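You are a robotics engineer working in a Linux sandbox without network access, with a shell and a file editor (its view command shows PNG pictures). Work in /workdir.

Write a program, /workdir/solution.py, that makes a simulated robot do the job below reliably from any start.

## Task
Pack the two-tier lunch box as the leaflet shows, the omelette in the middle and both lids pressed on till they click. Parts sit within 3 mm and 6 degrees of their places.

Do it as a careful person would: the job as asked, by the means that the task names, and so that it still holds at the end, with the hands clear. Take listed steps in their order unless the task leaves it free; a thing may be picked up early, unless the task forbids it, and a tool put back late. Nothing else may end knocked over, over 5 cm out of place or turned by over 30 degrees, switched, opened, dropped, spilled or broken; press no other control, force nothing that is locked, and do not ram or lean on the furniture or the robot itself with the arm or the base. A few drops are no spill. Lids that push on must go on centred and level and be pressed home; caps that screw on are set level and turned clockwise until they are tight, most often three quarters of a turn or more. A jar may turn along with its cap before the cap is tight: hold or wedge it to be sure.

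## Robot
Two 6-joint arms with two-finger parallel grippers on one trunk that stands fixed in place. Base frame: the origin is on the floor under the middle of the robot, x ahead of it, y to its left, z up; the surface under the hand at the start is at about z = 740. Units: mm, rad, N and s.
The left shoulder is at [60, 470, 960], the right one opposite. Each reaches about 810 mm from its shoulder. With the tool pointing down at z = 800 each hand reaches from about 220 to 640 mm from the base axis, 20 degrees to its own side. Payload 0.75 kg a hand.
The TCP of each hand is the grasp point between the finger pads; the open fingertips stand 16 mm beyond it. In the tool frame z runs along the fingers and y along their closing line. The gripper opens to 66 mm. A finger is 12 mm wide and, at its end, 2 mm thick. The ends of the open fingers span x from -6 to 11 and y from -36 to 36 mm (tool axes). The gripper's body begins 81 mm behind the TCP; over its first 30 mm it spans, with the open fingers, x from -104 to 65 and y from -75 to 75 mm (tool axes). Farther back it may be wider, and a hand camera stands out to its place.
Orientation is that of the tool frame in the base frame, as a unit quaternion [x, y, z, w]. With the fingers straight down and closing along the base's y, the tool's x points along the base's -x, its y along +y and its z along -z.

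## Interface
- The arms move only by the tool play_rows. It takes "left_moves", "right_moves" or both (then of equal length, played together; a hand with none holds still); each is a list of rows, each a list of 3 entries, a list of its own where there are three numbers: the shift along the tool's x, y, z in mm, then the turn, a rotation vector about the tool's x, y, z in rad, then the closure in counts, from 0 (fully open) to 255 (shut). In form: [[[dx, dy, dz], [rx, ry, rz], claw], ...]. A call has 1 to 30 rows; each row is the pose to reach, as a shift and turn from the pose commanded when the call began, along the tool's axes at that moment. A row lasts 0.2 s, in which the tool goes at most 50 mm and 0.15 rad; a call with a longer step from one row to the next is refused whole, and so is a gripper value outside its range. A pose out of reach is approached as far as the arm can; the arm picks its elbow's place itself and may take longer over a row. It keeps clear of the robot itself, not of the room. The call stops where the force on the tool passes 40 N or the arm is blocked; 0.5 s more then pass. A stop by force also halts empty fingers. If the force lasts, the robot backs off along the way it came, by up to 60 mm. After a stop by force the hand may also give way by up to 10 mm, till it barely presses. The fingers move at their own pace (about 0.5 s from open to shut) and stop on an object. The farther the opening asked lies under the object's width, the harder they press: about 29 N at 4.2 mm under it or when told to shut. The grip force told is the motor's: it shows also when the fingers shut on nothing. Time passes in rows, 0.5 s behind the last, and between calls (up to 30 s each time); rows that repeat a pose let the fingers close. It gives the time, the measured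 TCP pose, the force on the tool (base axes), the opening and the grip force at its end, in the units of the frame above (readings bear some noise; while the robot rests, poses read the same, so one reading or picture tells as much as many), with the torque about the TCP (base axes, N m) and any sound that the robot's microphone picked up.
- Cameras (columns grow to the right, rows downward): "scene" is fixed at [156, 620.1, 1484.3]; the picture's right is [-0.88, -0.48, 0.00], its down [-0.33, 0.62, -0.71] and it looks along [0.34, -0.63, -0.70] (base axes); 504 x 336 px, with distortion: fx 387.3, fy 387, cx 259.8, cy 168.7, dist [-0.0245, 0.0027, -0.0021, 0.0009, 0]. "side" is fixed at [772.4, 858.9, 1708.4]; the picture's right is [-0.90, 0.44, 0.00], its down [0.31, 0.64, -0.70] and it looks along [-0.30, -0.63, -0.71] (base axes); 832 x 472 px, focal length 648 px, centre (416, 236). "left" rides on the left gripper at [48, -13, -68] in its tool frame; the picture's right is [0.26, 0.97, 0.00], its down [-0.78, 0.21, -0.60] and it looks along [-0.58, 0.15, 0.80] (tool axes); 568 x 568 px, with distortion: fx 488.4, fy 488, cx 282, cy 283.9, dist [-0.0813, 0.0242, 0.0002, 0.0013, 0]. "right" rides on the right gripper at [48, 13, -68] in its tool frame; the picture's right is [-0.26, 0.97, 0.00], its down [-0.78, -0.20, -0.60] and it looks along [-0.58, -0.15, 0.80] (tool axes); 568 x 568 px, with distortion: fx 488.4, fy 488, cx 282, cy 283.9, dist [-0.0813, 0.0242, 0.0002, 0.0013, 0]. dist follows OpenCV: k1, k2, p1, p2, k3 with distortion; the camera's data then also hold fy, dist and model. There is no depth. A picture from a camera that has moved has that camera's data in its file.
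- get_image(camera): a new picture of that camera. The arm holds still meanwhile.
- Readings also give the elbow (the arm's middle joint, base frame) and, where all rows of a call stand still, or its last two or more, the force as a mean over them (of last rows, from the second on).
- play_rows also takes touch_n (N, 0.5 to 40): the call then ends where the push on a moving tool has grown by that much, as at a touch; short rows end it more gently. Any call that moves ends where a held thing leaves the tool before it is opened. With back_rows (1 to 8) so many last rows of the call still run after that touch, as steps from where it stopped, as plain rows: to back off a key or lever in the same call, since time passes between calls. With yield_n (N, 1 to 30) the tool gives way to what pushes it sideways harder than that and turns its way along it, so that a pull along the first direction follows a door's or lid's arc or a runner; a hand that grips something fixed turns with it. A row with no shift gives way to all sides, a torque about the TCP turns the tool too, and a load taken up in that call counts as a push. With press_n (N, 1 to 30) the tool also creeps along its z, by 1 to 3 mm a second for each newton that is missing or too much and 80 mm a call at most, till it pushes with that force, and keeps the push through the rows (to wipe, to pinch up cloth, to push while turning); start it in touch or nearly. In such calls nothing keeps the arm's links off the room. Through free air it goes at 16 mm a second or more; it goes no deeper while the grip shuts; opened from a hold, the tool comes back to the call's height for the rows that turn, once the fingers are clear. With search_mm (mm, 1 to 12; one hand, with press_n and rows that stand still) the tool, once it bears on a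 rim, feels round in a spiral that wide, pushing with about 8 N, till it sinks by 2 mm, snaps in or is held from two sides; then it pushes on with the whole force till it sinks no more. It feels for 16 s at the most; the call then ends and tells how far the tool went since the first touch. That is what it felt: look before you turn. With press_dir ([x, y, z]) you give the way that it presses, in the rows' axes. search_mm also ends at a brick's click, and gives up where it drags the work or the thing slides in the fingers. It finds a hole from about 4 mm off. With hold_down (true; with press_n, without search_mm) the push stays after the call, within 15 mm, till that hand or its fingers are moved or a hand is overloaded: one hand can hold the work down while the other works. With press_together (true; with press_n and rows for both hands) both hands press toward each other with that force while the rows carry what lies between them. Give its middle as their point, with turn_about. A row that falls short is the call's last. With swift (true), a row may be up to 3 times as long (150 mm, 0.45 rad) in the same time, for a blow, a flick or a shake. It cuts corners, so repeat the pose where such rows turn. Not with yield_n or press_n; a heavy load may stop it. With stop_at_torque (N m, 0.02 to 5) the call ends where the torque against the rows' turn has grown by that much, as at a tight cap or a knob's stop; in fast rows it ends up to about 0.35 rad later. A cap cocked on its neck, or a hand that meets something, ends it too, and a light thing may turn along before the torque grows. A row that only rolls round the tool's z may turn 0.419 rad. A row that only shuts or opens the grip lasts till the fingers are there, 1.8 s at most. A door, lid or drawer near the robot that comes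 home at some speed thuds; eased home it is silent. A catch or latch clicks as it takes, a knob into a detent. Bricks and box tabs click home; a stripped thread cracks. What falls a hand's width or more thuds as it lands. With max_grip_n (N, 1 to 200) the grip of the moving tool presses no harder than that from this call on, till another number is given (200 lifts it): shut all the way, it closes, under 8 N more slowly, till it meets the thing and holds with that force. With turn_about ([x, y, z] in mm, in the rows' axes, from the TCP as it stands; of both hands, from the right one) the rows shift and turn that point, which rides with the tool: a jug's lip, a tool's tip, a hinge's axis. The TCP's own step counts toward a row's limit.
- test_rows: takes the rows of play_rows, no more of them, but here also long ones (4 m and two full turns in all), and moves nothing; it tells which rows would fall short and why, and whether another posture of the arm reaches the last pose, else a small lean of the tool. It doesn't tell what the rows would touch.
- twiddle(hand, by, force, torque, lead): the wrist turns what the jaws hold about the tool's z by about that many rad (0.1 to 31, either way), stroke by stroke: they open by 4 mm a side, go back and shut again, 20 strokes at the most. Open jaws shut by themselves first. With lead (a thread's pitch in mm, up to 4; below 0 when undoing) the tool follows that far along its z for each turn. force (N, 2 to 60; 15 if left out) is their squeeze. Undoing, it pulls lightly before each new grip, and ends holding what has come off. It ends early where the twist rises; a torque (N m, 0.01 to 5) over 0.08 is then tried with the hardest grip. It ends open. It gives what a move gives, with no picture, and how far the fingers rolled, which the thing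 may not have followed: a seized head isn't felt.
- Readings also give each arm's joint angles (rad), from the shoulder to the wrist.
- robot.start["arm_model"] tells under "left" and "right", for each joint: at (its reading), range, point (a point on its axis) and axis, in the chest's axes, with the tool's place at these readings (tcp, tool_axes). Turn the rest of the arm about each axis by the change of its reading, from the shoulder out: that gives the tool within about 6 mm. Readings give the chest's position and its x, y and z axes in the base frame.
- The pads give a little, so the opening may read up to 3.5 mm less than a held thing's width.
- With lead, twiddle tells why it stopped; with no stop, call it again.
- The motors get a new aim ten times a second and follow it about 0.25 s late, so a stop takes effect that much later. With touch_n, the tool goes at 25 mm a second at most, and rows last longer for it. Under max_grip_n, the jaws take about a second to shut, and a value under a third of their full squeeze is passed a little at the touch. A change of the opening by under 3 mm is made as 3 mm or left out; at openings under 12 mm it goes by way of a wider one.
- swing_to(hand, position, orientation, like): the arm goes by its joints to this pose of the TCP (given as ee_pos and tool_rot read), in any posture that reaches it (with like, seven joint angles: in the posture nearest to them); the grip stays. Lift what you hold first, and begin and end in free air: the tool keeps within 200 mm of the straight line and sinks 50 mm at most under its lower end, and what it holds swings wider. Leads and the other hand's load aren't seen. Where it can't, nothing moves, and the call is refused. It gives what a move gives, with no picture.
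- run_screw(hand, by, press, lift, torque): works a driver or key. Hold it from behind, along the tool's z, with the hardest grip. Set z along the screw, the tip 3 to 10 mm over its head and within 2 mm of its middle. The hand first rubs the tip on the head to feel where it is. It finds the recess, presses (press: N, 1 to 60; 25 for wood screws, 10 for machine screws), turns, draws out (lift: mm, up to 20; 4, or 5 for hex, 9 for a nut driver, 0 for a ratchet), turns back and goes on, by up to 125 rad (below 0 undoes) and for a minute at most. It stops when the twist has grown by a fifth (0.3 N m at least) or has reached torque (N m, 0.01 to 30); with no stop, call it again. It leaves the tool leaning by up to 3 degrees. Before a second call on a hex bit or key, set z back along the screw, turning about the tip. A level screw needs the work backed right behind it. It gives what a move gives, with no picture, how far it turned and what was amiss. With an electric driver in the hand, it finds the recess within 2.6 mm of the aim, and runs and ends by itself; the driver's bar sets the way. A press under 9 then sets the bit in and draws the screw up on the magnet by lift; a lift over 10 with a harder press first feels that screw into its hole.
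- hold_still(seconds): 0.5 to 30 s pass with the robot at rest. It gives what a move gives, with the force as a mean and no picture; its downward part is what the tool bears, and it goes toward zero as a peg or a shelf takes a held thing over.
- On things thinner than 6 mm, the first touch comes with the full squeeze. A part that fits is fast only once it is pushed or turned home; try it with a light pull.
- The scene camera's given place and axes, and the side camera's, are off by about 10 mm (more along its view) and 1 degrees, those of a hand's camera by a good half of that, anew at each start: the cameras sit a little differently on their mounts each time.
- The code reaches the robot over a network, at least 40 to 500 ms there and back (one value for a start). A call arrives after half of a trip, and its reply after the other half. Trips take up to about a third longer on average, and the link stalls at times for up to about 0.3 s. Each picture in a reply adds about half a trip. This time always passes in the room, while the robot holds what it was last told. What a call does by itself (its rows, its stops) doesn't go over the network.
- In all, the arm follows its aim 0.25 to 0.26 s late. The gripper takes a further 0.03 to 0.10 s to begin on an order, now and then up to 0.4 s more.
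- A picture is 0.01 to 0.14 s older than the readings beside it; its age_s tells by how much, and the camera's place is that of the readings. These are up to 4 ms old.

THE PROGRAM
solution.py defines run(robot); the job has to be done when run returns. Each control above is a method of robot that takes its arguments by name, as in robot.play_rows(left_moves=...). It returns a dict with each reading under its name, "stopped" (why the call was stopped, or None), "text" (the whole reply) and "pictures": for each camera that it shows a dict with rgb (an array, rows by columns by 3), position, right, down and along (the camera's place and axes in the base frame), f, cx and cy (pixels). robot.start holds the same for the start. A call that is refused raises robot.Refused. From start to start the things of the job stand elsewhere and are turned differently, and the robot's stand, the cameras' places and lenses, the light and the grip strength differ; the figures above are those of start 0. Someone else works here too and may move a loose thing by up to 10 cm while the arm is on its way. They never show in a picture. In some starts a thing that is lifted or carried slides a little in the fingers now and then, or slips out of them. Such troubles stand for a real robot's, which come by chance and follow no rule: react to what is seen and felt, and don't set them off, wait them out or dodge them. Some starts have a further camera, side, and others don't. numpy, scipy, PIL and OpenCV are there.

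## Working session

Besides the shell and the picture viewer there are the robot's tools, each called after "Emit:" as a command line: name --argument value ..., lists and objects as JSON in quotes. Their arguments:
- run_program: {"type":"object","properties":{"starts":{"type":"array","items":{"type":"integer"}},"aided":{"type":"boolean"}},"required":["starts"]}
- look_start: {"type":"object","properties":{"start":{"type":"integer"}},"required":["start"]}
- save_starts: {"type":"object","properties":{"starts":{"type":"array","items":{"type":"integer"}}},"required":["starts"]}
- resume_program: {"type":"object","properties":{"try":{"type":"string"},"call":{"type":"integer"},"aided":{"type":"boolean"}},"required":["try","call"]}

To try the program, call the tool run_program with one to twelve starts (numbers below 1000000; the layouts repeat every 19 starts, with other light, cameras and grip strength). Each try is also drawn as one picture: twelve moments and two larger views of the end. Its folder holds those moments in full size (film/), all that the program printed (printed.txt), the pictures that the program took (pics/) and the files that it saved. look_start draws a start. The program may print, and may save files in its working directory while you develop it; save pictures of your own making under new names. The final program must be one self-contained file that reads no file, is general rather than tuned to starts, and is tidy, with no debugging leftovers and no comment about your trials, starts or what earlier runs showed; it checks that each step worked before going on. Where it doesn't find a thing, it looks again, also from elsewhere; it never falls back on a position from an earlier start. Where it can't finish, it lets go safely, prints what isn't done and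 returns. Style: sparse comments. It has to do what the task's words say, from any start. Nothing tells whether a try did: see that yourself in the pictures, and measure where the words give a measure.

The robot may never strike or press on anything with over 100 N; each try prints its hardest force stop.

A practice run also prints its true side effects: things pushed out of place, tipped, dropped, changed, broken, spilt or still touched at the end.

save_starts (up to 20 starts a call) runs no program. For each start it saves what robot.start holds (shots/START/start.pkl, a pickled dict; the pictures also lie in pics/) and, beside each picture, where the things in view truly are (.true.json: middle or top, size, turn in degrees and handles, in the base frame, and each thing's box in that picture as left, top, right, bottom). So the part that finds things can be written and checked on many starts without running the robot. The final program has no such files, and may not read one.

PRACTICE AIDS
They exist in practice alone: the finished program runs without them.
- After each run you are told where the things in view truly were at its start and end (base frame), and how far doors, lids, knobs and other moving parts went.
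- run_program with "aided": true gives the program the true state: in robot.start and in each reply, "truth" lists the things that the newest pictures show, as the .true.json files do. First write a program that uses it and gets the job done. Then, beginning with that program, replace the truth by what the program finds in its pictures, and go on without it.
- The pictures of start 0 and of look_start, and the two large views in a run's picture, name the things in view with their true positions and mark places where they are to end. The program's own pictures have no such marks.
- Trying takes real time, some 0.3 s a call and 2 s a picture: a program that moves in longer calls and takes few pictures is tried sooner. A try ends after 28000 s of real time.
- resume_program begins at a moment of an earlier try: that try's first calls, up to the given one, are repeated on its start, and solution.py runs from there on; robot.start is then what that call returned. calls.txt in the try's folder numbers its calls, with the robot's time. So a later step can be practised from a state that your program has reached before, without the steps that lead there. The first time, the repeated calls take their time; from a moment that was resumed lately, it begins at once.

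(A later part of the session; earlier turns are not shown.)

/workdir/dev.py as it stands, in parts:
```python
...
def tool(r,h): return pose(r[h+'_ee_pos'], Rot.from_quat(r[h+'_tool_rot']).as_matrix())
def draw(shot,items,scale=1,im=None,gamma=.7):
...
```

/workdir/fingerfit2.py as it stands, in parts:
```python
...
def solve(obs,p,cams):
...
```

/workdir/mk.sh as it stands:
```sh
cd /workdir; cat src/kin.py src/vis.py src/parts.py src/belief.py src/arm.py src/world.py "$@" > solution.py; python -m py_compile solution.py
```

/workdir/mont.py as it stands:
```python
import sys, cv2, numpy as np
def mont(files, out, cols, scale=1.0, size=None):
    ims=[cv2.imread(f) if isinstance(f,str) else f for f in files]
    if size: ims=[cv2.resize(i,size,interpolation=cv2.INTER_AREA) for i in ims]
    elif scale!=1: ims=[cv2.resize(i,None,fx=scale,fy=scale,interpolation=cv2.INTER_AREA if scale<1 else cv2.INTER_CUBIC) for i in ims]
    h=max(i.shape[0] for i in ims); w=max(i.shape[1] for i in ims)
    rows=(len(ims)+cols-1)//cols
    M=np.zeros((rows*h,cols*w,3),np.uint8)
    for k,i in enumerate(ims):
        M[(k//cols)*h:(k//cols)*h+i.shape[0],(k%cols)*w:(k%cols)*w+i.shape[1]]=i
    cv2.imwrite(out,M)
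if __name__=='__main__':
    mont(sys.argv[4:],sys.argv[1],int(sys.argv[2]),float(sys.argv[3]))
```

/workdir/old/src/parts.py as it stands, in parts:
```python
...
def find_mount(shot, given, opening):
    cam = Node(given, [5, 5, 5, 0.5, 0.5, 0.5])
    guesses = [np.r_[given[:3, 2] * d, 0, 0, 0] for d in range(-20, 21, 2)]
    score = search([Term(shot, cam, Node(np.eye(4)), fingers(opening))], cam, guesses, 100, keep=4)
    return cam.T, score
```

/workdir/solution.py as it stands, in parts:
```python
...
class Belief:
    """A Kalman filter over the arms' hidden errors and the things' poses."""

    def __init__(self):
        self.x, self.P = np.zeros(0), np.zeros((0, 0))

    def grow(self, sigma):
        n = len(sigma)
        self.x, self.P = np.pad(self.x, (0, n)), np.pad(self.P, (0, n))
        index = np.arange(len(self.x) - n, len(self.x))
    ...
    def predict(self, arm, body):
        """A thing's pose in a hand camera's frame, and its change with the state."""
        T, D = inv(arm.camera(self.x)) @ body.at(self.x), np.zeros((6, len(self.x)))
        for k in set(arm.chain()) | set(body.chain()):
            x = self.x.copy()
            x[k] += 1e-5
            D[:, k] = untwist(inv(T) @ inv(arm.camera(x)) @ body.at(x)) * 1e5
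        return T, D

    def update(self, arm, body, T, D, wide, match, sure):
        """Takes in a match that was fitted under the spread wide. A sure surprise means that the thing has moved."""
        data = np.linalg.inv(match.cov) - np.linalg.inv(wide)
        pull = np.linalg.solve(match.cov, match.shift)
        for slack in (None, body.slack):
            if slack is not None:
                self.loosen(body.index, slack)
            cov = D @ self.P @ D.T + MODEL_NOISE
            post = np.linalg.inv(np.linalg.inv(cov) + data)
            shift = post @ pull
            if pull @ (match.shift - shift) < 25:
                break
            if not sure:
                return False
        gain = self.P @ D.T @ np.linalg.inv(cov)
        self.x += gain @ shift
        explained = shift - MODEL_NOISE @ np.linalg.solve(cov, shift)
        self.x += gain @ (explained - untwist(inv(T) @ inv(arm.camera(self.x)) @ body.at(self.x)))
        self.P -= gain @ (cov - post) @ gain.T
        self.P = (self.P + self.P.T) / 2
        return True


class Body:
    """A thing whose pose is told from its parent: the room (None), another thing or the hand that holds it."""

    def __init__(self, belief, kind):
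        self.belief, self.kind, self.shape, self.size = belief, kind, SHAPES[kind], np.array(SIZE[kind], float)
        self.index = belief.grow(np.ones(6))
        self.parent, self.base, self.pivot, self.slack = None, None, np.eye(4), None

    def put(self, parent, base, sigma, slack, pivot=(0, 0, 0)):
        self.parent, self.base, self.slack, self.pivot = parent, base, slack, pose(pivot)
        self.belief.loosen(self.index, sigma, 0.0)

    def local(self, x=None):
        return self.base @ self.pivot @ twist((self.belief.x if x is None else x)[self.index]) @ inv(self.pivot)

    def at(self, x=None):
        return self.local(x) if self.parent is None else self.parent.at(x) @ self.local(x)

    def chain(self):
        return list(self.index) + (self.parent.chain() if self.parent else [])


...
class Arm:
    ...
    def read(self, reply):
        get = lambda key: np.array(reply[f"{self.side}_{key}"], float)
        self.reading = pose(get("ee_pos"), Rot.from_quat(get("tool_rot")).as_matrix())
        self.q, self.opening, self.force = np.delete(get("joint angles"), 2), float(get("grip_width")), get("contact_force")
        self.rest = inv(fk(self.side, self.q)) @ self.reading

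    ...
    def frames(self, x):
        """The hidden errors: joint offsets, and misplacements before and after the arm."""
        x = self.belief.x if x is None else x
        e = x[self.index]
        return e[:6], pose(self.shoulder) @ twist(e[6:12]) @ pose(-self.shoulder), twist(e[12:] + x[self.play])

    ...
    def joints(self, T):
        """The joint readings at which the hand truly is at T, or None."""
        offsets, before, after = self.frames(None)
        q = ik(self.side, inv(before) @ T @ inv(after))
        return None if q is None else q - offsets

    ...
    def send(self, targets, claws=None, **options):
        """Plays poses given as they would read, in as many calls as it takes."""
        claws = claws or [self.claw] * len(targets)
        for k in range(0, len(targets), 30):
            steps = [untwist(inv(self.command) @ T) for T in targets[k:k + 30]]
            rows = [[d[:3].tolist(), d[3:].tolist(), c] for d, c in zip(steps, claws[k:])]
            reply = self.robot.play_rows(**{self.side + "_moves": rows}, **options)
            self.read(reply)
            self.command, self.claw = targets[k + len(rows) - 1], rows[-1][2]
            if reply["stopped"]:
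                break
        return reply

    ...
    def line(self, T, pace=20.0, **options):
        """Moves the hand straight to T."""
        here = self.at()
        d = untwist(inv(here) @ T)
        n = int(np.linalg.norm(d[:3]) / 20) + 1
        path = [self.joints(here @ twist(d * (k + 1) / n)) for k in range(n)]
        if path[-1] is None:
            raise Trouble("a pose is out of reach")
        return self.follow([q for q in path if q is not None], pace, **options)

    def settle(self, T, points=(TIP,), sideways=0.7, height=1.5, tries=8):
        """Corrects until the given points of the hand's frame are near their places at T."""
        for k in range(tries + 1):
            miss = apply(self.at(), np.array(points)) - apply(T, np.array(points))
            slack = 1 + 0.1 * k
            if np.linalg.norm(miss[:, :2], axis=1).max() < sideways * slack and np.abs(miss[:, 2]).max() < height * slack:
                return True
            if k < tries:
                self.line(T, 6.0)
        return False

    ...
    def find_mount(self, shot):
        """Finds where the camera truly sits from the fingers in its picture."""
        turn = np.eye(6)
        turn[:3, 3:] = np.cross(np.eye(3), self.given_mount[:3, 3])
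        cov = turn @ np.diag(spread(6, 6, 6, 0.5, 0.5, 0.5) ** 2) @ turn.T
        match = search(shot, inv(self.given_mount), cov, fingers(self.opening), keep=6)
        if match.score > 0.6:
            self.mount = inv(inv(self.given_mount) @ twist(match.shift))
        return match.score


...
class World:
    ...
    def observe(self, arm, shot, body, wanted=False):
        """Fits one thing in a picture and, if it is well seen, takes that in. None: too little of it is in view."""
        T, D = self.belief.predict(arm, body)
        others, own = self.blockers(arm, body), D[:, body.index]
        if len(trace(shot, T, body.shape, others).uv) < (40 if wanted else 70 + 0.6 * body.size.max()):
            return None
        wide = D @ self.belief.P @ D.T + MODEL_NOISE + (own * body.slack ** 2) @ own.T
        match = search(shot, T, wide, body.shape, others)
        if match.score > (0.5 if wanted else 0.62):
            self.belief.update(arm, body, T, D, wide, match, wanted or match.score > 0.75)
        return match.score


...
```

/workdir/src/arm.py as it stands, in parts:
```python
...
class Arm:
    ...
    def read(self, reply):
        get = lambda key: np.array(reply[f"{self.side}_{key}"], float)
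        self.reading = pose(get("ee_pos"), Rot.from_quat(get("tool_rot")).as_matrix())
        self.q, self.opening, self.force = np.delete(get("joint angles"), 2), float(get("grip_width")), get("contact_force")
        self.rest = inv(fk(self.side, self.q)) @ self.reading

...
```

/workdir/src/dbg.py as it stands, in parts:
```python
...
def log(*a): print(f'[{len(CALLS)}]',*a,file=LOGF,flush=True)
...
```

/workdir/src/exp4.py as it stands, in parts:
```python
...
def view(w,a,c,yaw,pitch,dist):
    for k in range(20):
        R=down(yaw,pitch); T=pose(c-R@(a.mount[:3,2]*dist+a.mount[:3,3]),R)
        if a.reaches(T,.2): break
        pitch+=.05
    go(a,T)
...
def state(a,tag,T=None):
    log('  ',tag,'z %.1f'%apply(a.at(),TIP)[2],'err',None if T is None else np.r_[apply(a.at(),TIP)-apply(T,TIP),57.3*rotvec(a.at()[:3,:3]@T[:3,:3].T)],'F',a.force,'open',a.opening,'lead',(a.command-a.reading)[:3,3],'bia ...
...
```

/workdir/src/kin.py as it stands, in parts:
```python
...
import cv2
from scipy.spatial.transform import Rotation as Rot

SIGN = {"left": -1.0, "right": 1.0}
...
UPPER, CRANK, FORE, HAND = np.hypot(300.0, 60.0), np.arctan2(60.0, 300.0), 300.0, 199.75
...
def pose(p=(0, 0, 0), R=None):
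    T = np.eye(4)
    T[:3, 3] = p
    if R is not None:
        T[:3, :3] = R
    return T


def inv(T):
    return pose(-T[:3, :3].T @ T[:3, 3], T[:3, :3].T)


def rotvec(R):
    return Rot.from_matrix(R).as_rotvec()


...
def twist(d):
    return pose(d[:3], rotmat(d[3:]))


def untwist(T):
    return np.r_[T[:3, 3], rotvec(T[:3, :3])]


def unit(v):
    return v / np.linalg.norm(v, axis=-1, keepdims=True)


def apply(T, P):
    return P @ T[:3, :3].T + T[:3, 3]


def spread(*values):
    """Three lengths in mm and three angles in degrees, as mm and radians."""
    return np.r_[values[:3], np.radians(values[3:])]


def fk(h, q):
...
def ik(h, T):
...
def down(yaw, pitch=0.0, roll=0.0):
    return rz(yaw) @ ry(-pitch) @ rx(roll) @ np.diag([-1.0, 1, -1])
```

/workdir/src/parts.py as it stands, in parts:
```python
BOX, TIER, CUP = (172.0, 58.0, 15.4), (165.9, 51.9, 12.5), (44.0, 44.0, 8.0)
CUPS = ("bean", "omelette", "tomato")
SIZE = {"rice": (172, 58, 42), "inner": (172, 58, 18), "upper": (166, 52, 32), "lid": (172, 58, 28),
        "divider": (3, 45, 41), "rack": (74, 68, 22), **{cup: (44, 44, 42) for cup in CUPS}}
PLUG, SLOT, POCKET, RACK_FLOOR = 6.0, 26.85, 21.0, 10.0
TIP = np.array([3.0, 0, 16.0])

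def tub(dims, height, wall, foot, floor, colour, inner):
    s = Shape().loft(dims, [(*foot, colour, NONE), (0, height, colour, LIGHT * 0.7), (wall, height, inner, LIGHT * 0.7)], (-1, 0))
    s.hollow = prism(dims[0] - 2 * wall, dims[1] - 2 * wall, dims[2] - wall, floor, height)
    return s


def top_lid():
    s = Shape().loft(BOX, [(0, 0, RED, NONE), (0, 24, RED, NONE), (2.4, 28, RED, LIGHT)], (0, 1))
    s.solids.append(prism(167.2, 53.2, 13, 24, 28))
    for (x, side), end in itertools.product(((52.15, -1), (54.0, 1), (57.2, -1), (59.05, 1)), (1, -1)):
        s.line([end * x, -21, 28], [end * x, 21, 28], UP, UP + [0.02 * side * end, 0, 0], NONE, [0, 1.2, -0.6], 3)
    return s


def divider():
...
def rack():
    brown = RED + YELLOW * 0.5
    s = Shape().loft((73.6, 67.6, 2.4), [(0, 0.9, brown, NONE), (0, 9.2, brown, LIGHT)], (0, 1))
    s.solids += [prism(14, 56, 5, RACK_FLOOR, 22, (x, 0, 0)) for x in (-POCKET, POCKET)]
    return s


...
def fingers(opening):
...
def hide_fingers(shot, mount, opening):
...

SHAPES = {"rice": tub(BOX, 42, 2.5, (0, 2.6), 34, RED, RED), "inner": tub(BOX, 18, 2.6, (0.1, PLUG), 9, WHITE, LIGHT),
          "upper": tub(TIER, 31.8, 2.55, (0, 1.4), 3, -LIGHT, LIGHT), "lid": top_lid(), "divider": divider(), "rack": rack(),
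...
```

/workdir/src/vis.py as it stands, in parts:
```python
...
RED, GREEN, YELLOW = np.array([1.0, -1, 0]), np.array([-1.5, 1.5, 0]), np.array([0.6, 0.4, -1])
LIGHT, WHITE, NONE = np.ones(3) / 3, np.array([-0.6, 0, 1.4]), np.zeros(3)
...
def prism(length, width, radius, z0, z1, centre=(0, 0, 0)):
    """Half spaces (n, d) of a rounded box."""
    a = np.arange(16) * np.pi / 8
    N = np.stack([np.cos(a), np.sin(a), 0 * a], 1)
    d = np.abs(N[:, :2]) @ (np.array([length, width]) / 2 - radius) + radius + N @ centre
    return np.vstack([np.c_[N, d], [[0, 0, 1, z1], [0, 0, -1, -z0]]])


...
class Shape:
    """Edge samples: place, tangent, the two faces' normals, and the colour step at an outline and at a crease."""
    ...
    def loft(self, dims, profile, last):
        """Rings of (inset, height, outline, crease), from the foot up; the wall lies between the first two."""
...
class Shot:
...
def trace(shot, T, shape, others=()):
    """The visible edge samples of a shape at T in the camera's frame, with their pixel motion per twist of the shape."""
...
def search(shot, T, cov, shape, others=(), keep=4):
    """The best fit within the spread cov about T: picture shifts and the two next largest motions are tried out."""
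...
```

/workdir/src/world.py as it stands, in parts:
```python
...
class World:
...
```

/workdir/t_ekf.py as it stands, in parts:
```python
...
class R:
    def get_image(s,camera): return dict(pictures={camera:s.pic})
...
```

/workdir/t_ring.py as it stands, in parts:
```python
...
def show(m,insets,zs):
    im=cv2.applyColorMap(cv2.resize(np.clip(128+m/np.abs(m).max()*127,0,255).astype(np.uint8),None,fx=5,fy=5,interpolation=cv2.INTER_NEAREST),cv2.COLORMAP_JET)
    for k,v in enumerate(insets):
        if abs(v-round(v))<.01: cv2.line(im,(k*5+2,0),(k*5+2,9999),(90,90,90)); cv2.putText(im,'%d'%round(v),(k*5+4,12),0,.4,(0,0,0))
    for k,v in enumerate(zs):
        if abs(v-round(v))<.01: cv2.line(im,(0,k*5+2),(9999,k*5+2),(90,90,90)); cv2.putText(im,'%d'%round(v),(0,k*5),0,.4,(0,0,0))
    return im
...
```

View /workdir/v/a.png

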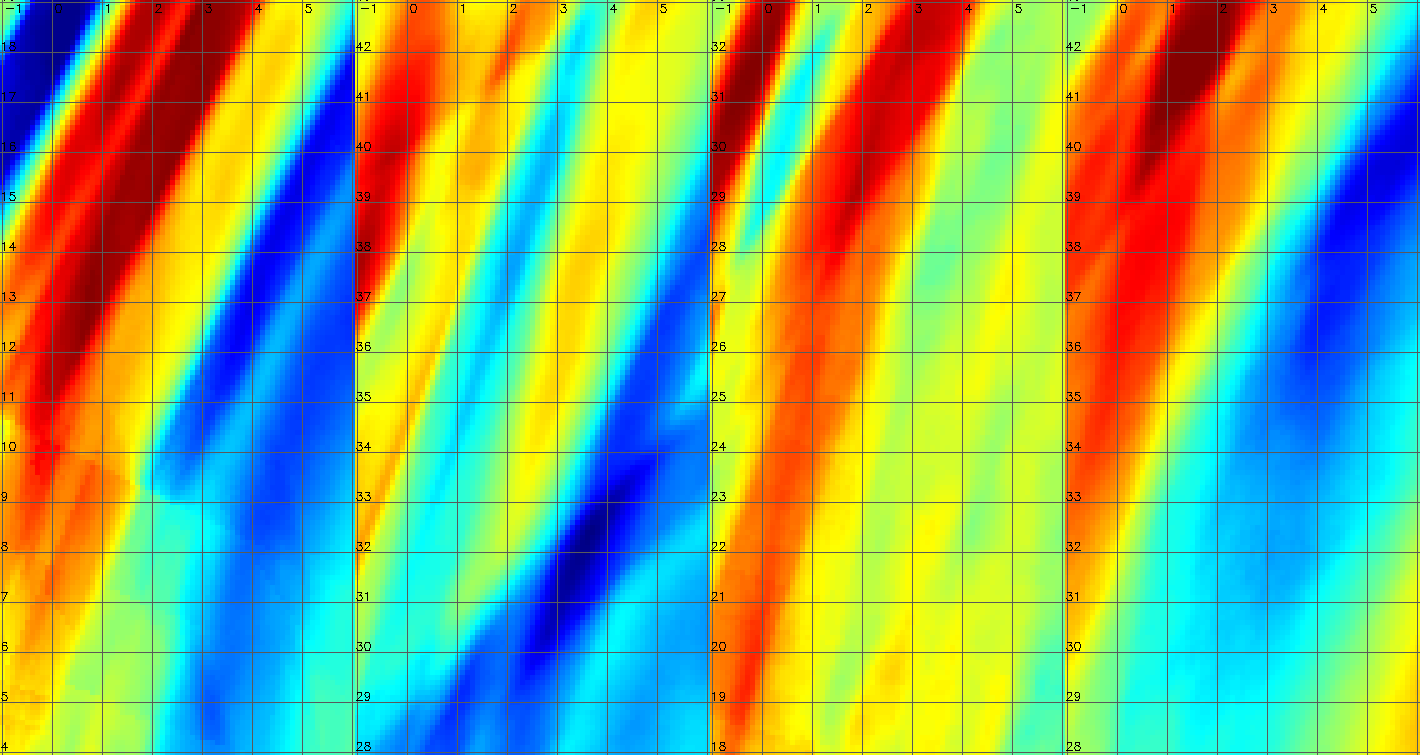

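```bash
cd /workdir && cat > an3.py <<'EOF'
exec(open('dev.py').read())
def jac(h,q):
    T=fk(h,q); J=[]
    for k in range(6):
        U=fk(h,q+np.eye(6)[k]*1e-5); J.append(np.r_[(U-T)[:3,3]/1000,rotvec(U[:3,:3]@T[:3,:3].T)]*1e5)
    return np.array(J).T
start,C=pickle.load(open('runs/007_start14/calls.pkl','rb')); h='left'; cmd=tool(start,h); A=[];B=[]
for i,(n,kw,r) in enumerate(C):
    if 'press_n' in kw: break
    if n=='play_rows' and 'left_moves' in kw:
        d=kw['left_moves'][-1]; cmd=cmd@twist(np.r_[d[0],d[1]])
        q=ik(h,tool(r,h)); W=np.r_[r[h+'_contact_force'],r[h+'_ft_torque']]
        A.append((q-ik(h,cmd))*1e3); B.append(jac(h,q).T@W); print(i+1,A[-1],B[-1])
print(C[54][2]['text'])
EOF
python an3.py
```

```text
1 [-1.61  9.29 -5.81  4.8  -0.4  -1.16] [ 0.18 -0.29 -1.51  0.09 -0.73  0.03]
13 [ -1.65   4.67 -11.6    0.65  11.25   0.16] [ 0.05  0.63  2.   -0.12  1.51 -0.08]
15 [-3.67  8.51 -6.67 -2.3   3.61  8.96] [-0.31 -0.1  -1.71 -0.02 -1.12  0.02]
17 [-5.24 17.84 -9.44 16.36  1.79 -7.61] [ 0.02 -0.05 -1.79  0.07 -1.17  0.07]
19 [ -3.8    2.28  -2.16   9.93   7.25 -12.53] [-0.34 -0.09  1.29 -0.23  1.01 -0.07]
20 [  1.55  -1.51 -17.96  16.26  12.83  -9.12] [ 0.22 -0.58 -0.3   0.07  0.04 -0.01]
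22 [-0.34 -5.09 -5.84 12.89 -0.03 -8.17] [ 0.14 -0.88 -0.51 -0.02  0.   -0.05]
23 [ 3.7  10.65  5.91 14.73  4.79 -7.02] [0.08 0.64 0.98 0.07 0.42 0.02]
24 [  3.36   9.04   9.28  15.31  -0.29 -10.24] [-0.19  0.98  0.75 -0.08  0.16 -0.04]
25 [  3.94   8.93   6.67  17.7    0.58 -11.08] [0.11 0.71 0.98 0.02 0.39 0.01]
27 [ -2.2   -2.69  -1.98  17.71  12.23 -13.15] [ 0.04  0.09  1.29 -0.03  0.89 -0.04]
28 [ -1.61  21.24   4.27  13.31   4.5  -14.85] [-0.37  1.28  0.84 -0.13  0.16 -0.01]
29 [ -2.28  17.35  -6.73  17.7   -1.4  -15.49] [-0.11 -0.12 -1.72  0.01 -1.12  0.01]
30 [ -1.51   0.3   -7.99  14.88  11.11 -10.27] [ 0.15 -0.25  0.67  0.03  0.51 -0.01]
31 [-2.17 -1.32  2.73 12.47 10.34 -7.26] [-0.23  0.61  1.69 -0.06  1.    0.  ]
32 [-1.7  -0.94  1.09 11.09  7.76 -7.92] [-0.36  0.11  0.78 -0.17  0.49 -0.01]
34 [ 1.29 20.24  8.63 14.53 -2.07 -6.11] [0.19 1.31 0.89 0.11 0.12 0.02]
36 [ 1.1  17.22 15.71 11.82 -5.65 -3.1 ] [ 0.    1.53  0.87 -0.   -0.07 -0.02]
37 [ -0.47   5.21 -13.95  -0.6   16.16  -9.78] [-0.19  1.53  2.8  -0.15  2.17 -0.04]
39 [ 9.46  8.26 -1.66 -6.64  0.33 13.61] [ 0.06  0.16 -1.27  0.09 -0.93  0.08]
41 [-5.28 -5.65 10.46 -1.54 -3.3  -2.93] [-0.28  0.71  2.09 -0.23  1.29 -0.05]
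42 [-1.11 -8.21 -2.96  1.22  1.59  3.56] [-0.14  0.17  0.48 -0.    0.27  0.06]
44 [ -1.17  -0.55 -13.3   -2.45  10.47   4.85] [ 0.01 -0.09  0.21  0.03  0.25  0.04]
45 [-0.64 20.45 -6.84 -4.36  3.2   6.47] [ 0.07  0.71 -0.72 -0.02 -0.86 -0.01]
46 [-0.39 17.02 -2.74 -7.4   0.    4.27] [ 0.01  0.37 -1.1  -0.03 -1.   -0.03]
47 [-0.63 16.71 -2.97 -4.33  1.66  4.9 ] [-0.09  0.77 -0.29 -0.08 -0.57 -0.  ]
48 [-1.76 -7.57  0.86  2.16  0.34 -0.  ] [-0.3  -0.61  0.53 -0.16  0.58  0.09]
49 [-1.52 -4.77  1.87  2.43  7.82 -4.4 ] [ 0.48 -0.61  1.45  0.06  1.27 -0.  ]
50 [ -1.79 -10.02 -12.41   2.21   8.89  -4.52] [-0.11 -2.64 -0.97  0.03  0.37 -0.04]
53 [ -0.95 -16.1  -13.12  -1.76  14.75  -2.38] [-0.02 -4.76 -1.91  0.07  0.62 -0.07]
54 [ -0.95 -24.   -12.95  -2.12  17.95  -0.17] [ 0.32 -5.99 -1.58  0.13  1.4   0.01]
55 [ -1.26 -26.37 -18.36  -0.81  21.26  -0.25] [ 0.   -7.91 -3.03  0.04  0.97 -0.07]
56 [  0.94 -34.53 -16.38  -0.73  19.43  -2.36] [ 0.12 -8.99 -2.99  0.11  1.55 -0.02]
clock: 79.9
left_ee_pos: [367.0, 71.6, 805.4]
left_tool_rot: [-0.249, 0.968, -0.017, -0.019]
left_contact_force: [-2.2, 3.1, 17.4]
left_ft_torque: [0.21, 0.15, -0.08]
left_grip_width: 57.1
left_grip_force: 15.8
left_joint angles: [0.895, 0.696, 0.0, 1.388, 0.058, 1.042, 1.367]
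left_elbow: [209.1, 284.0, 1152.0]
right_ee_pos: [300.6, -332.9, 1002.6]
right_tool_rot: [-0.009, 1.0, -0.006, 0.011]
right_contact_force: [0.4, 0.8, -0.7]
right_ft_torque: [-0.02, 0.0, 0.06]
right_grip_width: 66.1
right_grip_force: 0.1
right_joint angles: [0.534, -0.257, 0.0, 2.04, -0.021, 1.347, 0.52]
right_elbow: [44.1, -480.1, 1265.0]
left joints allow a turn about the tool's z of: [4.363, -1.571]
chest position: [-0.1, 0.1, 959.9]
chest axes: [[1.0, 0.0, 0.0003], [0.0, 1.0, -0.0001], [-0.0003, 0.0001, 1.0]]
heard: snap
```

```bash
cd /workdir && cp -r src old/src_v2 && python - <<'EOF'
import re
p='src/parts.py'; s=open(p).read()
s=s.replace('''def tub(dims, height, wall, foot, floor, colour, inner):
    s = Shape().loft(dims, [(*foot, colour, NONE), (0, height, colour, LIGHT * 0.7), (wall, height, inner, LIGHT * 0.7)], (-1, 0))
    s.hollow = prism(dims[0] - 2 * wall, dims[1] - 2 * wall, dims[2] - wall, floor, height)
    return s
''','''def tub(dims, foot, rim, floor, colour, inner):
    (wall, _), height = rim[-1], rim[0][1]
    s = Shape().loft(dims, [(*foot, colour, NONE), (0, height, colour, LIGHT * 0.7)] + [(*p, inner, LIGHT * 0.7) for p in rim], (-1, 0))
    s.hollow = prism(dims[0] - 2 * wall, dims[1] - 2 * wall, dims[2] - wall, floor, height)
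    return s
''')
i=s.index('SHAPES = ')
s=s[:i]+'''def hand_corners(opening):
    """Corners of the two fingers and of the gripper's body, each as a lower and an upper rectangle, in the tool frame."""
    slab = lambda xs, ys, z: [[xs[i], ys[j], z] for i, j in ((0, 0), (0, 1), (1, 1), (1, 0))]
    gap = opening / 2
    finger = np.array([slab((-2.5, 8.5), (gap, gap + 2.5), 16), slab((-37, 30), (gap, gap + 43), -81)])
    return [finger, finger * [1, -1, 1], np.array([slab((-104, 65), (-75, 75), z) for z in (-81, -200)], float)]


def hand_shape(opening):
    s = Shape()
    s.solids = [ConvexHull(V.reshape(-1, 3)).equations * [1, 1, 1, -1] for V in hand_corners(opening)]
    return s


def hand_points(opening):
    *both, body = hand_corners(opening)
    camera = np.array(list(itertools.product((35, 50, 65), (-30, 0, 30), [-66])))
    underside = np.linspace(np.linspace(*body[0, :2], 9), np.linspace(*body[0, :1:-1], 9), 10)
    points = [np.linspace(*np.r_[V.swapaxes(0, 1), (V + np.roll(V, 1, 1)).swapaxes(0, 1) / 2].swapaxes(0, 1), 17) for V in both]
    return np.vstack([P.reshape(-1, 3) for P in points + [camera, underside]])


SHAPES = {"rice": tub(BOX, (0, 2.6), [(2.5, 42)], 34, RED, RED),
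          "inner": tub(BOX, (0.1, PLUG), [(1.3, 18), (2.5, 16.6)], 9, WHITE, LIGHT),
          "upper": tub(TIER, (0, 1.4), [(2.55, 31.8)], 3, -LIGHT, LIGHT), "lid": top_lid(), "divider": divider(), "rack": rack(),
          **{cup: tub(CUP, (0.85, 1.8), [(1.5, 42)], 40, colour, LIGHT) for cup, colour in zip(CUPS, (GREEN, YELLOW, RED))}}
'''
open(p,'w').write(s)
p='src/kin.py'; s=open(p).read()
s=s.replace('from scipy.spatial.transform','from scipy.spatial import ConvexHull\nfrom scipy.spatial.transform')
open(p,'w').write(s)
EOF
cat > t_in.py <<'EOF'
exec(open('dev.py').read())
print(hand_points(66).shape, hand_points(66).min(0), hand_points(66).max(0))
start,C=pickle.load(open('runs/007_start14/calls.pkl','rb')); ims=[]
class R: pass
r=R(); r.start=start; w=World(r); a=w.arms['left']; a.find_mount(Shot(start['pictures']['left']))
for i in (33,35,38,43,51):
    s=Shot(C[i-1][2]['pictures']['left']); hide_fingers(s,a.mount,57)
    for k in (0,2):
        G=pose([0,0,7.5],down(k*np.pi/2))@pose(-TIP); T=inv(a.mount)@inv(G)
    m=search(s,T,np.diag(spread(2,1,4,3,3,2)**2),SHAPES['inner']); print(i,m.score,m.count,m.shift*[1,1,1,57,57,57],np.sqrt(np.diag(m.cov))*[1,1,1,57,57,57])
    ims.append(draw(s,[(T@twist(m.shift),SHAPES['inner'],())]))
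mont(ims[:3],'v/a.png',3,.9)
EOF
python t_in.py
```

```text
(371, 3) [-104.  -76.  -81.] [65. 76. 16.]
33 0.5931290159421094 203 [-0.13  0.04 -0.47 -0.07 -0.12  0.1 ] [0.49 0.1  0.2  0.36 0.25 0.11]
35 0.5983357914672879 203 [-0.26  0.02 -0.5  -0.12 -0.12  0.1 ] [0.49 0.1  0.2  0.36 0.25 0.11]
38 0.5576357447726477 212 [ 0.65  0.04 -5.13 -0.21  0.23  0.02] [0.52 0.11 0.21 0.41 0.27 0.12]
43 0.6301839500812731 213 [ 0.41  0.04 -5.19 -0.1   0.18 -0.02] [0.5  0.1  0.2  0.37 0.27 0.12]
51 0.6403289132256078 213 [ 0.13  0.03 -5.17 -0.11  1.08  0.01] [0.49 0.1  0.2  0.37 0.27 0.12]
```

View /workdir/v/a.png

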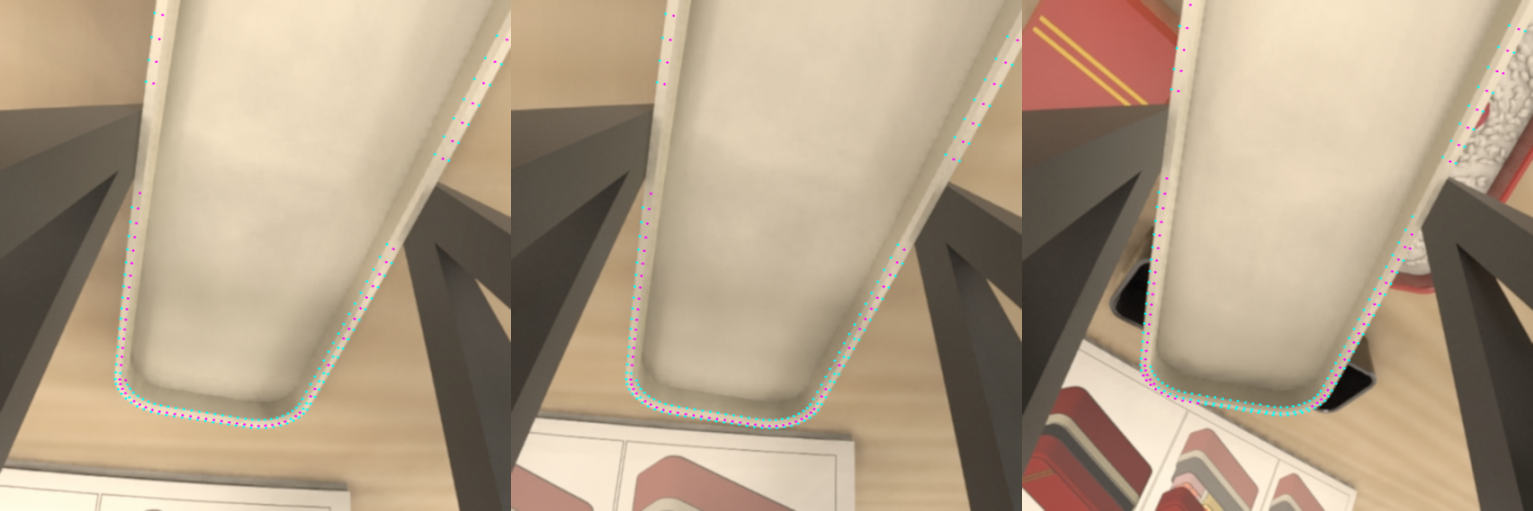

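```bash
cd /workdir && python - <<'EOF'
p='src/parts.py'; s=open(p).read()
s=s.replace('''def tub(dims, foot, rim, floor, colour, inner):
    (wall, _), height = rim[-1], rim[0][1]
    s = Shape().loft(dims, [(*foot, colour, NONE), (0, height, colour, LIGHT * 0.7)] + [(*p, inner, LIGHT * 0.7) for p in rim], (-1, 0))
''','''def tub(dims, foot, rim, floor, colour, inner):
    wall, height = rim[-1][0], rim[0][1]
    top = [(0, height, colour, LIGHT * 0.7)] + [(*p, NONE, NONE) for p in rim[:-1]] + [(*rim[-1], inner, LIGHT * 0.7)]
    s = Shape().loft(dims, [(*foot, colour, NONE)] + top, (-1, 0))
''')
open(p,'w').write(s)
EOF
python t_in.py
cat > src/belief.py <<'EOF'


MODEL_NOISE = np.diag(spread(0.08, 0.08, 0.1, 0.08, 0.05, 0.05) ** 2)
ARM_ERRORS = np.r_[np.radians([1, 1, 1, 2.5, 2.5, 2.5]), spread(5, 5, 2, 0.6, 0.6, 0.1), spread(1, 1, 1.2, 0.4, 0.4, 0.4)]
ARM_PLAY = spread(0.35, 0.35, 0.4, 0.1, 0.1, 0.08)


def planar(mm, degrees):
    return spread(mm, mm, 0.03, 0.02, 0.02, degrees)


class Belief:
    """A Kalman filter over the arms' hidden errors and the things' poses."""

    def __init__(self):
        self.x, self.P = np.zeros(0), np.zeros((0, 0))

    def grow(self, sigma):
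        n = len(sigma)
        self.x, self.P = np.pad(self.x, (0, n)), np.pad(self.P, (0, n))
        index = np.arange(len(self.x) - n, len(self.x))
        self.loosen(index, sigma)
        return index

    def loosen(self, index, sigma, keep=1.0):
        self.x[index] *= keep
        self.P[index] *= keep
        self.P[:, index] *= keep
        self.P[index, index] += np.square(sigma)

    def predict(self, arm, body):
        """A thing's pose in a hand camera's frame, and its change with the state."""
        T, D = inv(arm.camera(self.x)) @ body.at(self.x), np.zeros((6, len(self.x)))
        for k in set(arm.chain()) ^ set(body.chain()):
            x = self.x.copy()
            x[k] += 1e-5
            D[:, k] = untwist(inv(T) @ inv(arm.camera(x)) @ body.at(x)) * 1e5
        return T, D

    def update(self, arm, body, T, D, wide, match, sure):
        """Takes in a match that was fitted under the spread wide. A sure surprise means that the thing has moved."""
        data = np.linalg.inv(match.cov) - np.linalg.inv(wide)
        pull = np.linalg.solve(match.cov, match.shift)
        for moved in (None, body.mover()):
            if moved:
                self.loosen(moved.index, moved.slack)
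            cov = D @ self.P @ D.T + MODEL_NOISE
            post = np.linalg.inv(np.linalg.inv(cov) + data)
            shift = post @ pull
            if pull @ (match.shift - shift) < 25:
                break
            if not sure:
                return False
        gain = self.P @ D.T @ np.linalg.inv(cov)
        self.x += gain @ shift
        explained = shift - MODEL_NOISE @ np.linalg.solve(cov, shift)
        self.x += gain @ (explained - untwist(inv(T) @ inv(arm.camera(self.x)) @ body.at(self.x)))
        self.P -= gain @ (cov - post) @ gain.T
        self.P = (self.P + self.P.T) / 2
        return True


class Body:
    """A thing whose pose is told from its parent: the room (None), another thing or the hand that holds it."""

    def __init__(self, belief, name):
        self.belief, self.name, self.kind = belief, name, name.rstrip("12")
        self.shape, self.size = SHAPES[self.kind], np.array(SIZE[self.kind], float)
        self.index = belief.grow(np.ones(6))
        self.parent, self.base, self.pivot, self.slack = None, None, np.eye(4), None

    def put(self, parent, base, sigma, slack=None, pivot=(0, 0, 0)):
        """Slack is how far it may move unseen; without slack it only moves with its parent."""
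        self.parent, self.base, self.slack, self.pivot = parent, base, slack, pose(pivot)
        self.belief.loosen(self.index, sigma, 0.0)

    def local(self, x=None):
        return self.base @ self.pivot @ twist((self.belief.x if x is None else x)[self.index]) @ inv(self.pivot)

    def at(self, x=None):
        return self.local(x) if self.parent is None else self.parent.at(x) @ self.local(x)

    def chain(self):
        return list(self.index) + (self.parent.chain() if self.parent else [])

    def mover(self):
        return self.parent.mover() if self.slack is None else self
EOF
cat > src/arm.py <<'EOF'


FRICTION = np.array([5.0, 13, 7, 2.5, 1, 4.5]) * 1e-3
LEARNING = np.array([0.4, 0.5, 0.35, 0.4, 0.3, 0.4])
STIFFNESS = np.array([43.0, 265, 227, 78, 37, 10]) * 1e3
LOW, HIGH = np.array([-3.0, -1.75, 0.12, -1.3, 0.25, -2.9]), np.array([3.0, 1.19, 2.7, 1.3, 2.1, 2.9])
REACH, STRETCH = 595.0, 601.0


class Trouble(Exception):
    pass


def claw_for(opening):
    return float(np.interp(opening, [0, 13.9, 25.1, 45, 66], [255, 200, 160, 80, 0]))


def raised(T, height):
    return pose([0, 0, height]) @ T


class Arm:
    def __init__(self, robot, belief, side):
        self.robot, self.belief, self.side, self.claw, self.clicks = robot, belief, side, 0.0, 0
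        self.index, self.play = belief.grow(ARM_ERRORS), belief.grow(ARM_PLAY)
        self.shoulder = np.array([60.0, -470 * SIGN[side], 960])
        self.read(robot.start)
        self.command, self.bias, self.last_seen = self.reading, np.array([0, 8, -3, 0, 5, 0]) * 1e-3, self.reading
        self.given_mount = inv(self.reading) @ Shot(robot.start["pictures"][side]).given
        self.mount, self.held = self.given_mount, None

    def read(self, reply):
        get = lambda key: np.array(reply[f"{self.side}_{key}"], float)
        self.reading = pose(get("ee_pos"), Rot.from_quat(get("tool_rot")).as_matrix())
        self.q, self.opening, self.force = np.delete(get("joint angles"), 2), float(get("grip_width")), get("contact_force")
        self.rest = inv(fk(self.side, self.q)) @ self.reading

    def chain(self):
        return list(self.index) + list(self.play)

    def frames(self, x):
        """The hidden errors: joint offsets, and misplacements before and after the arm."""
        x = self.belief.x if x is None else x
        e = x[self.index]
        return e[:6], pose(self.shoulder) @ twist(e[6:12]) @ pose(-self.shoulder), twist(e[12:] + x[self.play])

    def at(self, x=None):
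        offsets, before, after = self.frames(x)
        return before @ fk(self.side, self.q + offsets) @ self.rest @ after

    def camera(self, x=None):
        return self.at(x) @ self.mount

    def tip(self):
        return apply(self.at(), TIP)

    def span(self, T):
        """The distance from the shoulder to the wrist, for one pose or many."""
        wrist = T[..., :3, 3] - HAND * T[..., :3, 2]
        return np.linalg.norm(wrist - apply(self.frames(None)[1], self.shoulder), axis=-1)

    def within(self, T):
        """T, drawn toward the shoulder as far as the reach demands."""
        inward = unit((self.shoulder - T[:3, 3]) * [1, 1, 0])
        while self.span(T) > STRETCH and (self.shoulder - T[:3, 3]) @ inward > 200:
            T = pose(inward) @ T
        return T

    def joints(self, T):
        """The joint readings at which the hand truly is at T, or None."""
        offsets, before, after = self.frames(None)
        q = ik(self.side, inv(before) @ T @ inv(after))
        return None if q is None else q - offsets

    def reaches(self, T):
        q = self.joints(T)
        return q is not None and bool((q > LOW).all() and (q < HIGH).all()) and self.span(T) < STRETCH + 1

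    def send(self, targets, claws=None, **options):
        """Plays poses given as they would read, in as many calls as it takes."""
        claws = claws or [self.claw] * len(targets)
        for k in range(0, len(targets), 30):
            steps = [untwist(inv(self.command) @ T) for T in targets[k:k + 30]]
            rows = [[d[:3].tolist(), d[3:].tolist(), c] for d, c in zip(steps, claws[k:])]
            reply = self.robot.play_rows(**{self.side + "_moves": rows}, **options)
            self.read(reply)
            self.command, self.claw = targets[k + len(rows) - 1], rows[-1][2]
            self.clicks += any(line.startswith("heard") and ("snap" in line or "click" in line) for line in reply["text"].split("\n"))
            if reply["stopped"]:
                self.command = self.reading
                raise Trouble(f"the {self.side} arm was stopped: {reply['stopped']}")

    def follow(self, path, pace, push=None):
        """Runs through joint readings at pace mm a row, leading each joint by its friction, and ends with a push in N."""
        rows, q, last = [], self.q, self.command
        for goal in path:
            lead = FRICTION * np.clip((goal - q) / 0.0015, -1, 1) - self.bias
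            if push is not None:
                lead += self.give(goal, push)
            d = untwist(inv(fk(self.side, q)) @ fk(self.side, goal))
            n = int(max(np.linalg.norm(d[:3]) / pace, np.abs(goal - q).max() / 0.1, np.linalg.norm(d[3:]) / 0.1)) + 1
            for k in range(0 if pace < 10 else 1, n + 1):
                aim = q + (goal - q) * k / n + lead
                aim[2] = max(aim[2], CRANK + 0.05)
                T = fk(self.side, aim)
                d = untwist(inv(last) @ T)
                m = int(max(np.linalg.norm(d[:3]) / (48 if push is None else 3), np.linalg.norm(d[3:]) / 0.14)) + 1
                rows += [last @ twist(d * (j + 1) / m) for j in range(m)]
                last = T
            q = goal
        self.send(rows + [last])
        if pace < 10 and push is None:
            self.bias += LEARNING * np.clip(self.q - q, -0.015, 0.015)

    def give(self, q, push):
        """How far the soft joints have to be led for the fingertips to push with this force."""
        tips = np.array([apply(fk(self.side, q + d), TIP) for d in np.vstack([np.zeros(6), np.eye(6) * 1e-4])])
        return (tips[1:] - tips[0]) @ push * 1e4 / STIFFNESS

    def line(self, T, pace=20.0, push=None):
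        """Moves the hand straight to T."""
        here = self.at()
        d = untwist(inv(here) @ T)
        n = int(np.linalg.norm(d[:3]) / 20) + 1
        path = [self.joints(self.within(here @ twist(d * (k + 1) / n))) for k in range(n)]
        if any(q is None for q in path):
            raise Trouble("a pose is out of reach")
        self.follow(path, pace, push)

    def travel(self, T, floor):
        """Goes to T by way of a height at which the fingertips stay above floor."""
        lift = lambda P: self.within(raised(P, max(0, floor - apply(P, TIP)[2])))
        if self.tip()[2] < floor - 8:
            self.line(lift(self.at()))
        goal = self.joints(lift(T))
        if goal is None:
            raise Trouble("a pose is out of reach")
        offsets, before, after = self.frames(None)
        path = np.linspace(self.q, goal, int(np.abs(goal - self.q).max() / 0.3) + 2)[1:]
        self.follow([self.joints(lift(before @ fk(self.side, q + offsets) @ after)) for q in path], 25 if self.held else 40)
        if apply(T, TIP)[2] < floor - 1:
            self.line(T)

    def settle(self, T, points=(TIP,), sideways=0.7, height=1.5, tries=8):
        """Corrects until the given points of the hand's frame are near their places at T."""
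        T = self.within(T)
        for k in range(tries + 1):
            miss = apply(self.at(), np.array(points)) - apply(T, np.array(points))
            slack = 1 + 0.1 * k
            if np.linalg.norm(miss[:, :2], axis=1).max() < sideways * slack and np.abs(miss[:, 2]).max() < height * slack:
                break
            if k < tries:
                self.line(T, 6.0)
        log('    settle', k, miss.round(1).tolist())  #D
        return np.abs(miss).max()

    def grip(self, opening, **options):
        self.send([self.command] * 2, [claw_for(opening)] * 2, **options)

    def shoot(self):
        shot = Shot(self.robot.get_image(camera=self.side)["pictures"][self.side])
        self.reading = shot.given @ inv(self.given_mount)
        self.rest = inv(fk(self.side, self.q)) @ self.reading
        d = untwist(inv(self.last_seen) @ self.reading)
        keep = 0.9 * np.exp(-np.linalg.norm(d[:3]) / 200 - np.linalg.norm(d[3:]))
        self.belief.loosen(self.play, ARM_PLAY * np.sqrt(1 - keep ** 2), keep)
        self.last_seen = self.reading
        return shot

    def find_mount(self, shot):
        """Finds where the camera truly sits from the fingers in its picture."""
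        turn = np.eye(6)
        turn[:3, 3:] = np.cross(np.eye(3), self.given_mount[:3, 3])
        cov = turn @ np.diag(spread(6, 6, 6, 0.5, 0.5, 0.5) ** 2) @ turn.T
        match = search(shot, inv(self.given_mount), cov, fingers(self.opening), keep=6)
        if match.score > 0.6:
            self.mount = inv(inv(self.given_mount) @ twist(match.shift))
        return match.score
EOF
cat > src/world.py <<'EOF'


class World:
    def __init__(self, robot):
        self.robot, self.belief, self.things = robot, Belief(), {}
        self.arms = {side: Arm(robot, self.belief, side) for side in SIGN}

    def other(self, arm):
        return next(a for a in self.arms.values() if a is not arm)

    def add(self, name, T, mm, degrees):
        if name not in self.things:
            self.things[name] = Body(self.belief, name)
        self.things[name].put(None, T, planar(mm, degrees), planar(2, 2))

    def shoot(self, arm):
        shot = arm.shoot()
        hide_fingers(shot, arm.mount, arm.opening)
        return shot

    def blockers(self, arm, body):
        camera, mate = arm.camera(), self.other(arm)
        reach = np.linalg.norm(body.at()[:3, 3] - camera[:3, 3]) + 180
        views = [(inv(b.at()) @ camera, b.shape) for b in self.things.values() if b is not body]
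        views.append((inv(mate.at()) @ camera, hand_shape(mate.opening)))
        return [(back, shape) for back, shape in views if np.linalg.norm(back[:3, 3]) < reach]

    def observe(self, arm, shot, body, wanted=False):
        """Fits one thing in a picture and, if it is well seen, takes that in. None: too little of it is in view."""
        others = self.blockers(arm, body)
        if len(trace(shot, inv(arm.camera()) @ body.at(), body.shape, others).uv) < (30 if wanted else 70 + 0.6 * body.size.max()):
            return None
        T, D = self.belief.predict(arm, body)
        own = D[:, body.mover().index]
        wide = D @ self.belief.P @ D.T + MODEL_NOISE + (own * body.mover().slack ** 2) @ own.T
        match = search(shot, T, wide, body.shape, others)
        if match.score > (0.5 if wanted else 0.62):
            self.belief.update(arm, body, T, D, wide, match, wanted or match.score > 0.75)
        return match.score

    def look(self, arm, *wanted):
        """Takes a picture, takes in what it shows, and returns those of the wanted things that it does show."""
        shot, camera = self.shoot(arm), inv(arm.camera())
        rest = sorted((b for b in self.things.values() if b not in wanted), key=lambda b: -unit(apply(camera, b.at()[:3, 3]))[2])
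        scores = {b: self.observe(arm, shot, b, b in wanted) for b in list(wanted) + rest}
        debug_look(self, arm, shot, scores, wanted)  #D
        return [b for b in wanted if (scores[b] or 0) > 0.5]
EOF
```

```text
(371, 3) [-104.  -76.  -81.] [65. 76. 16.]
33 0.8632423998973225 130 [ 0.44  0.04 -0.41 -0.08  0.16  0.03] [0.54 0.1  0.2  0.4  0.26 0.12]
35 0.8693442563521394 130 [ 0.43  0.03 -0.42 -0.07  0.17  0.03] [0.54 0.1  0.2  0.4  0.26 0.12]
38 0.8088485875340803 132 [ 0.64  0.08 -5.01  0.06  0.29  0.03] [0.55 0.12 0.22 0.48 0.28 0.12]
43 0.8992723328058531 133 [ 0.52  0.04 -5.11 -0.06  0.29  0.  ] [0.54 0.11 0.21 0.42 0.27 0.12]
51 0.9091456206678236 133 [ 0.24  0.04 -5.09 -0.07  1.18  0.03] [0.53 0.11 0.21 0.42 0.27 0.12]
```

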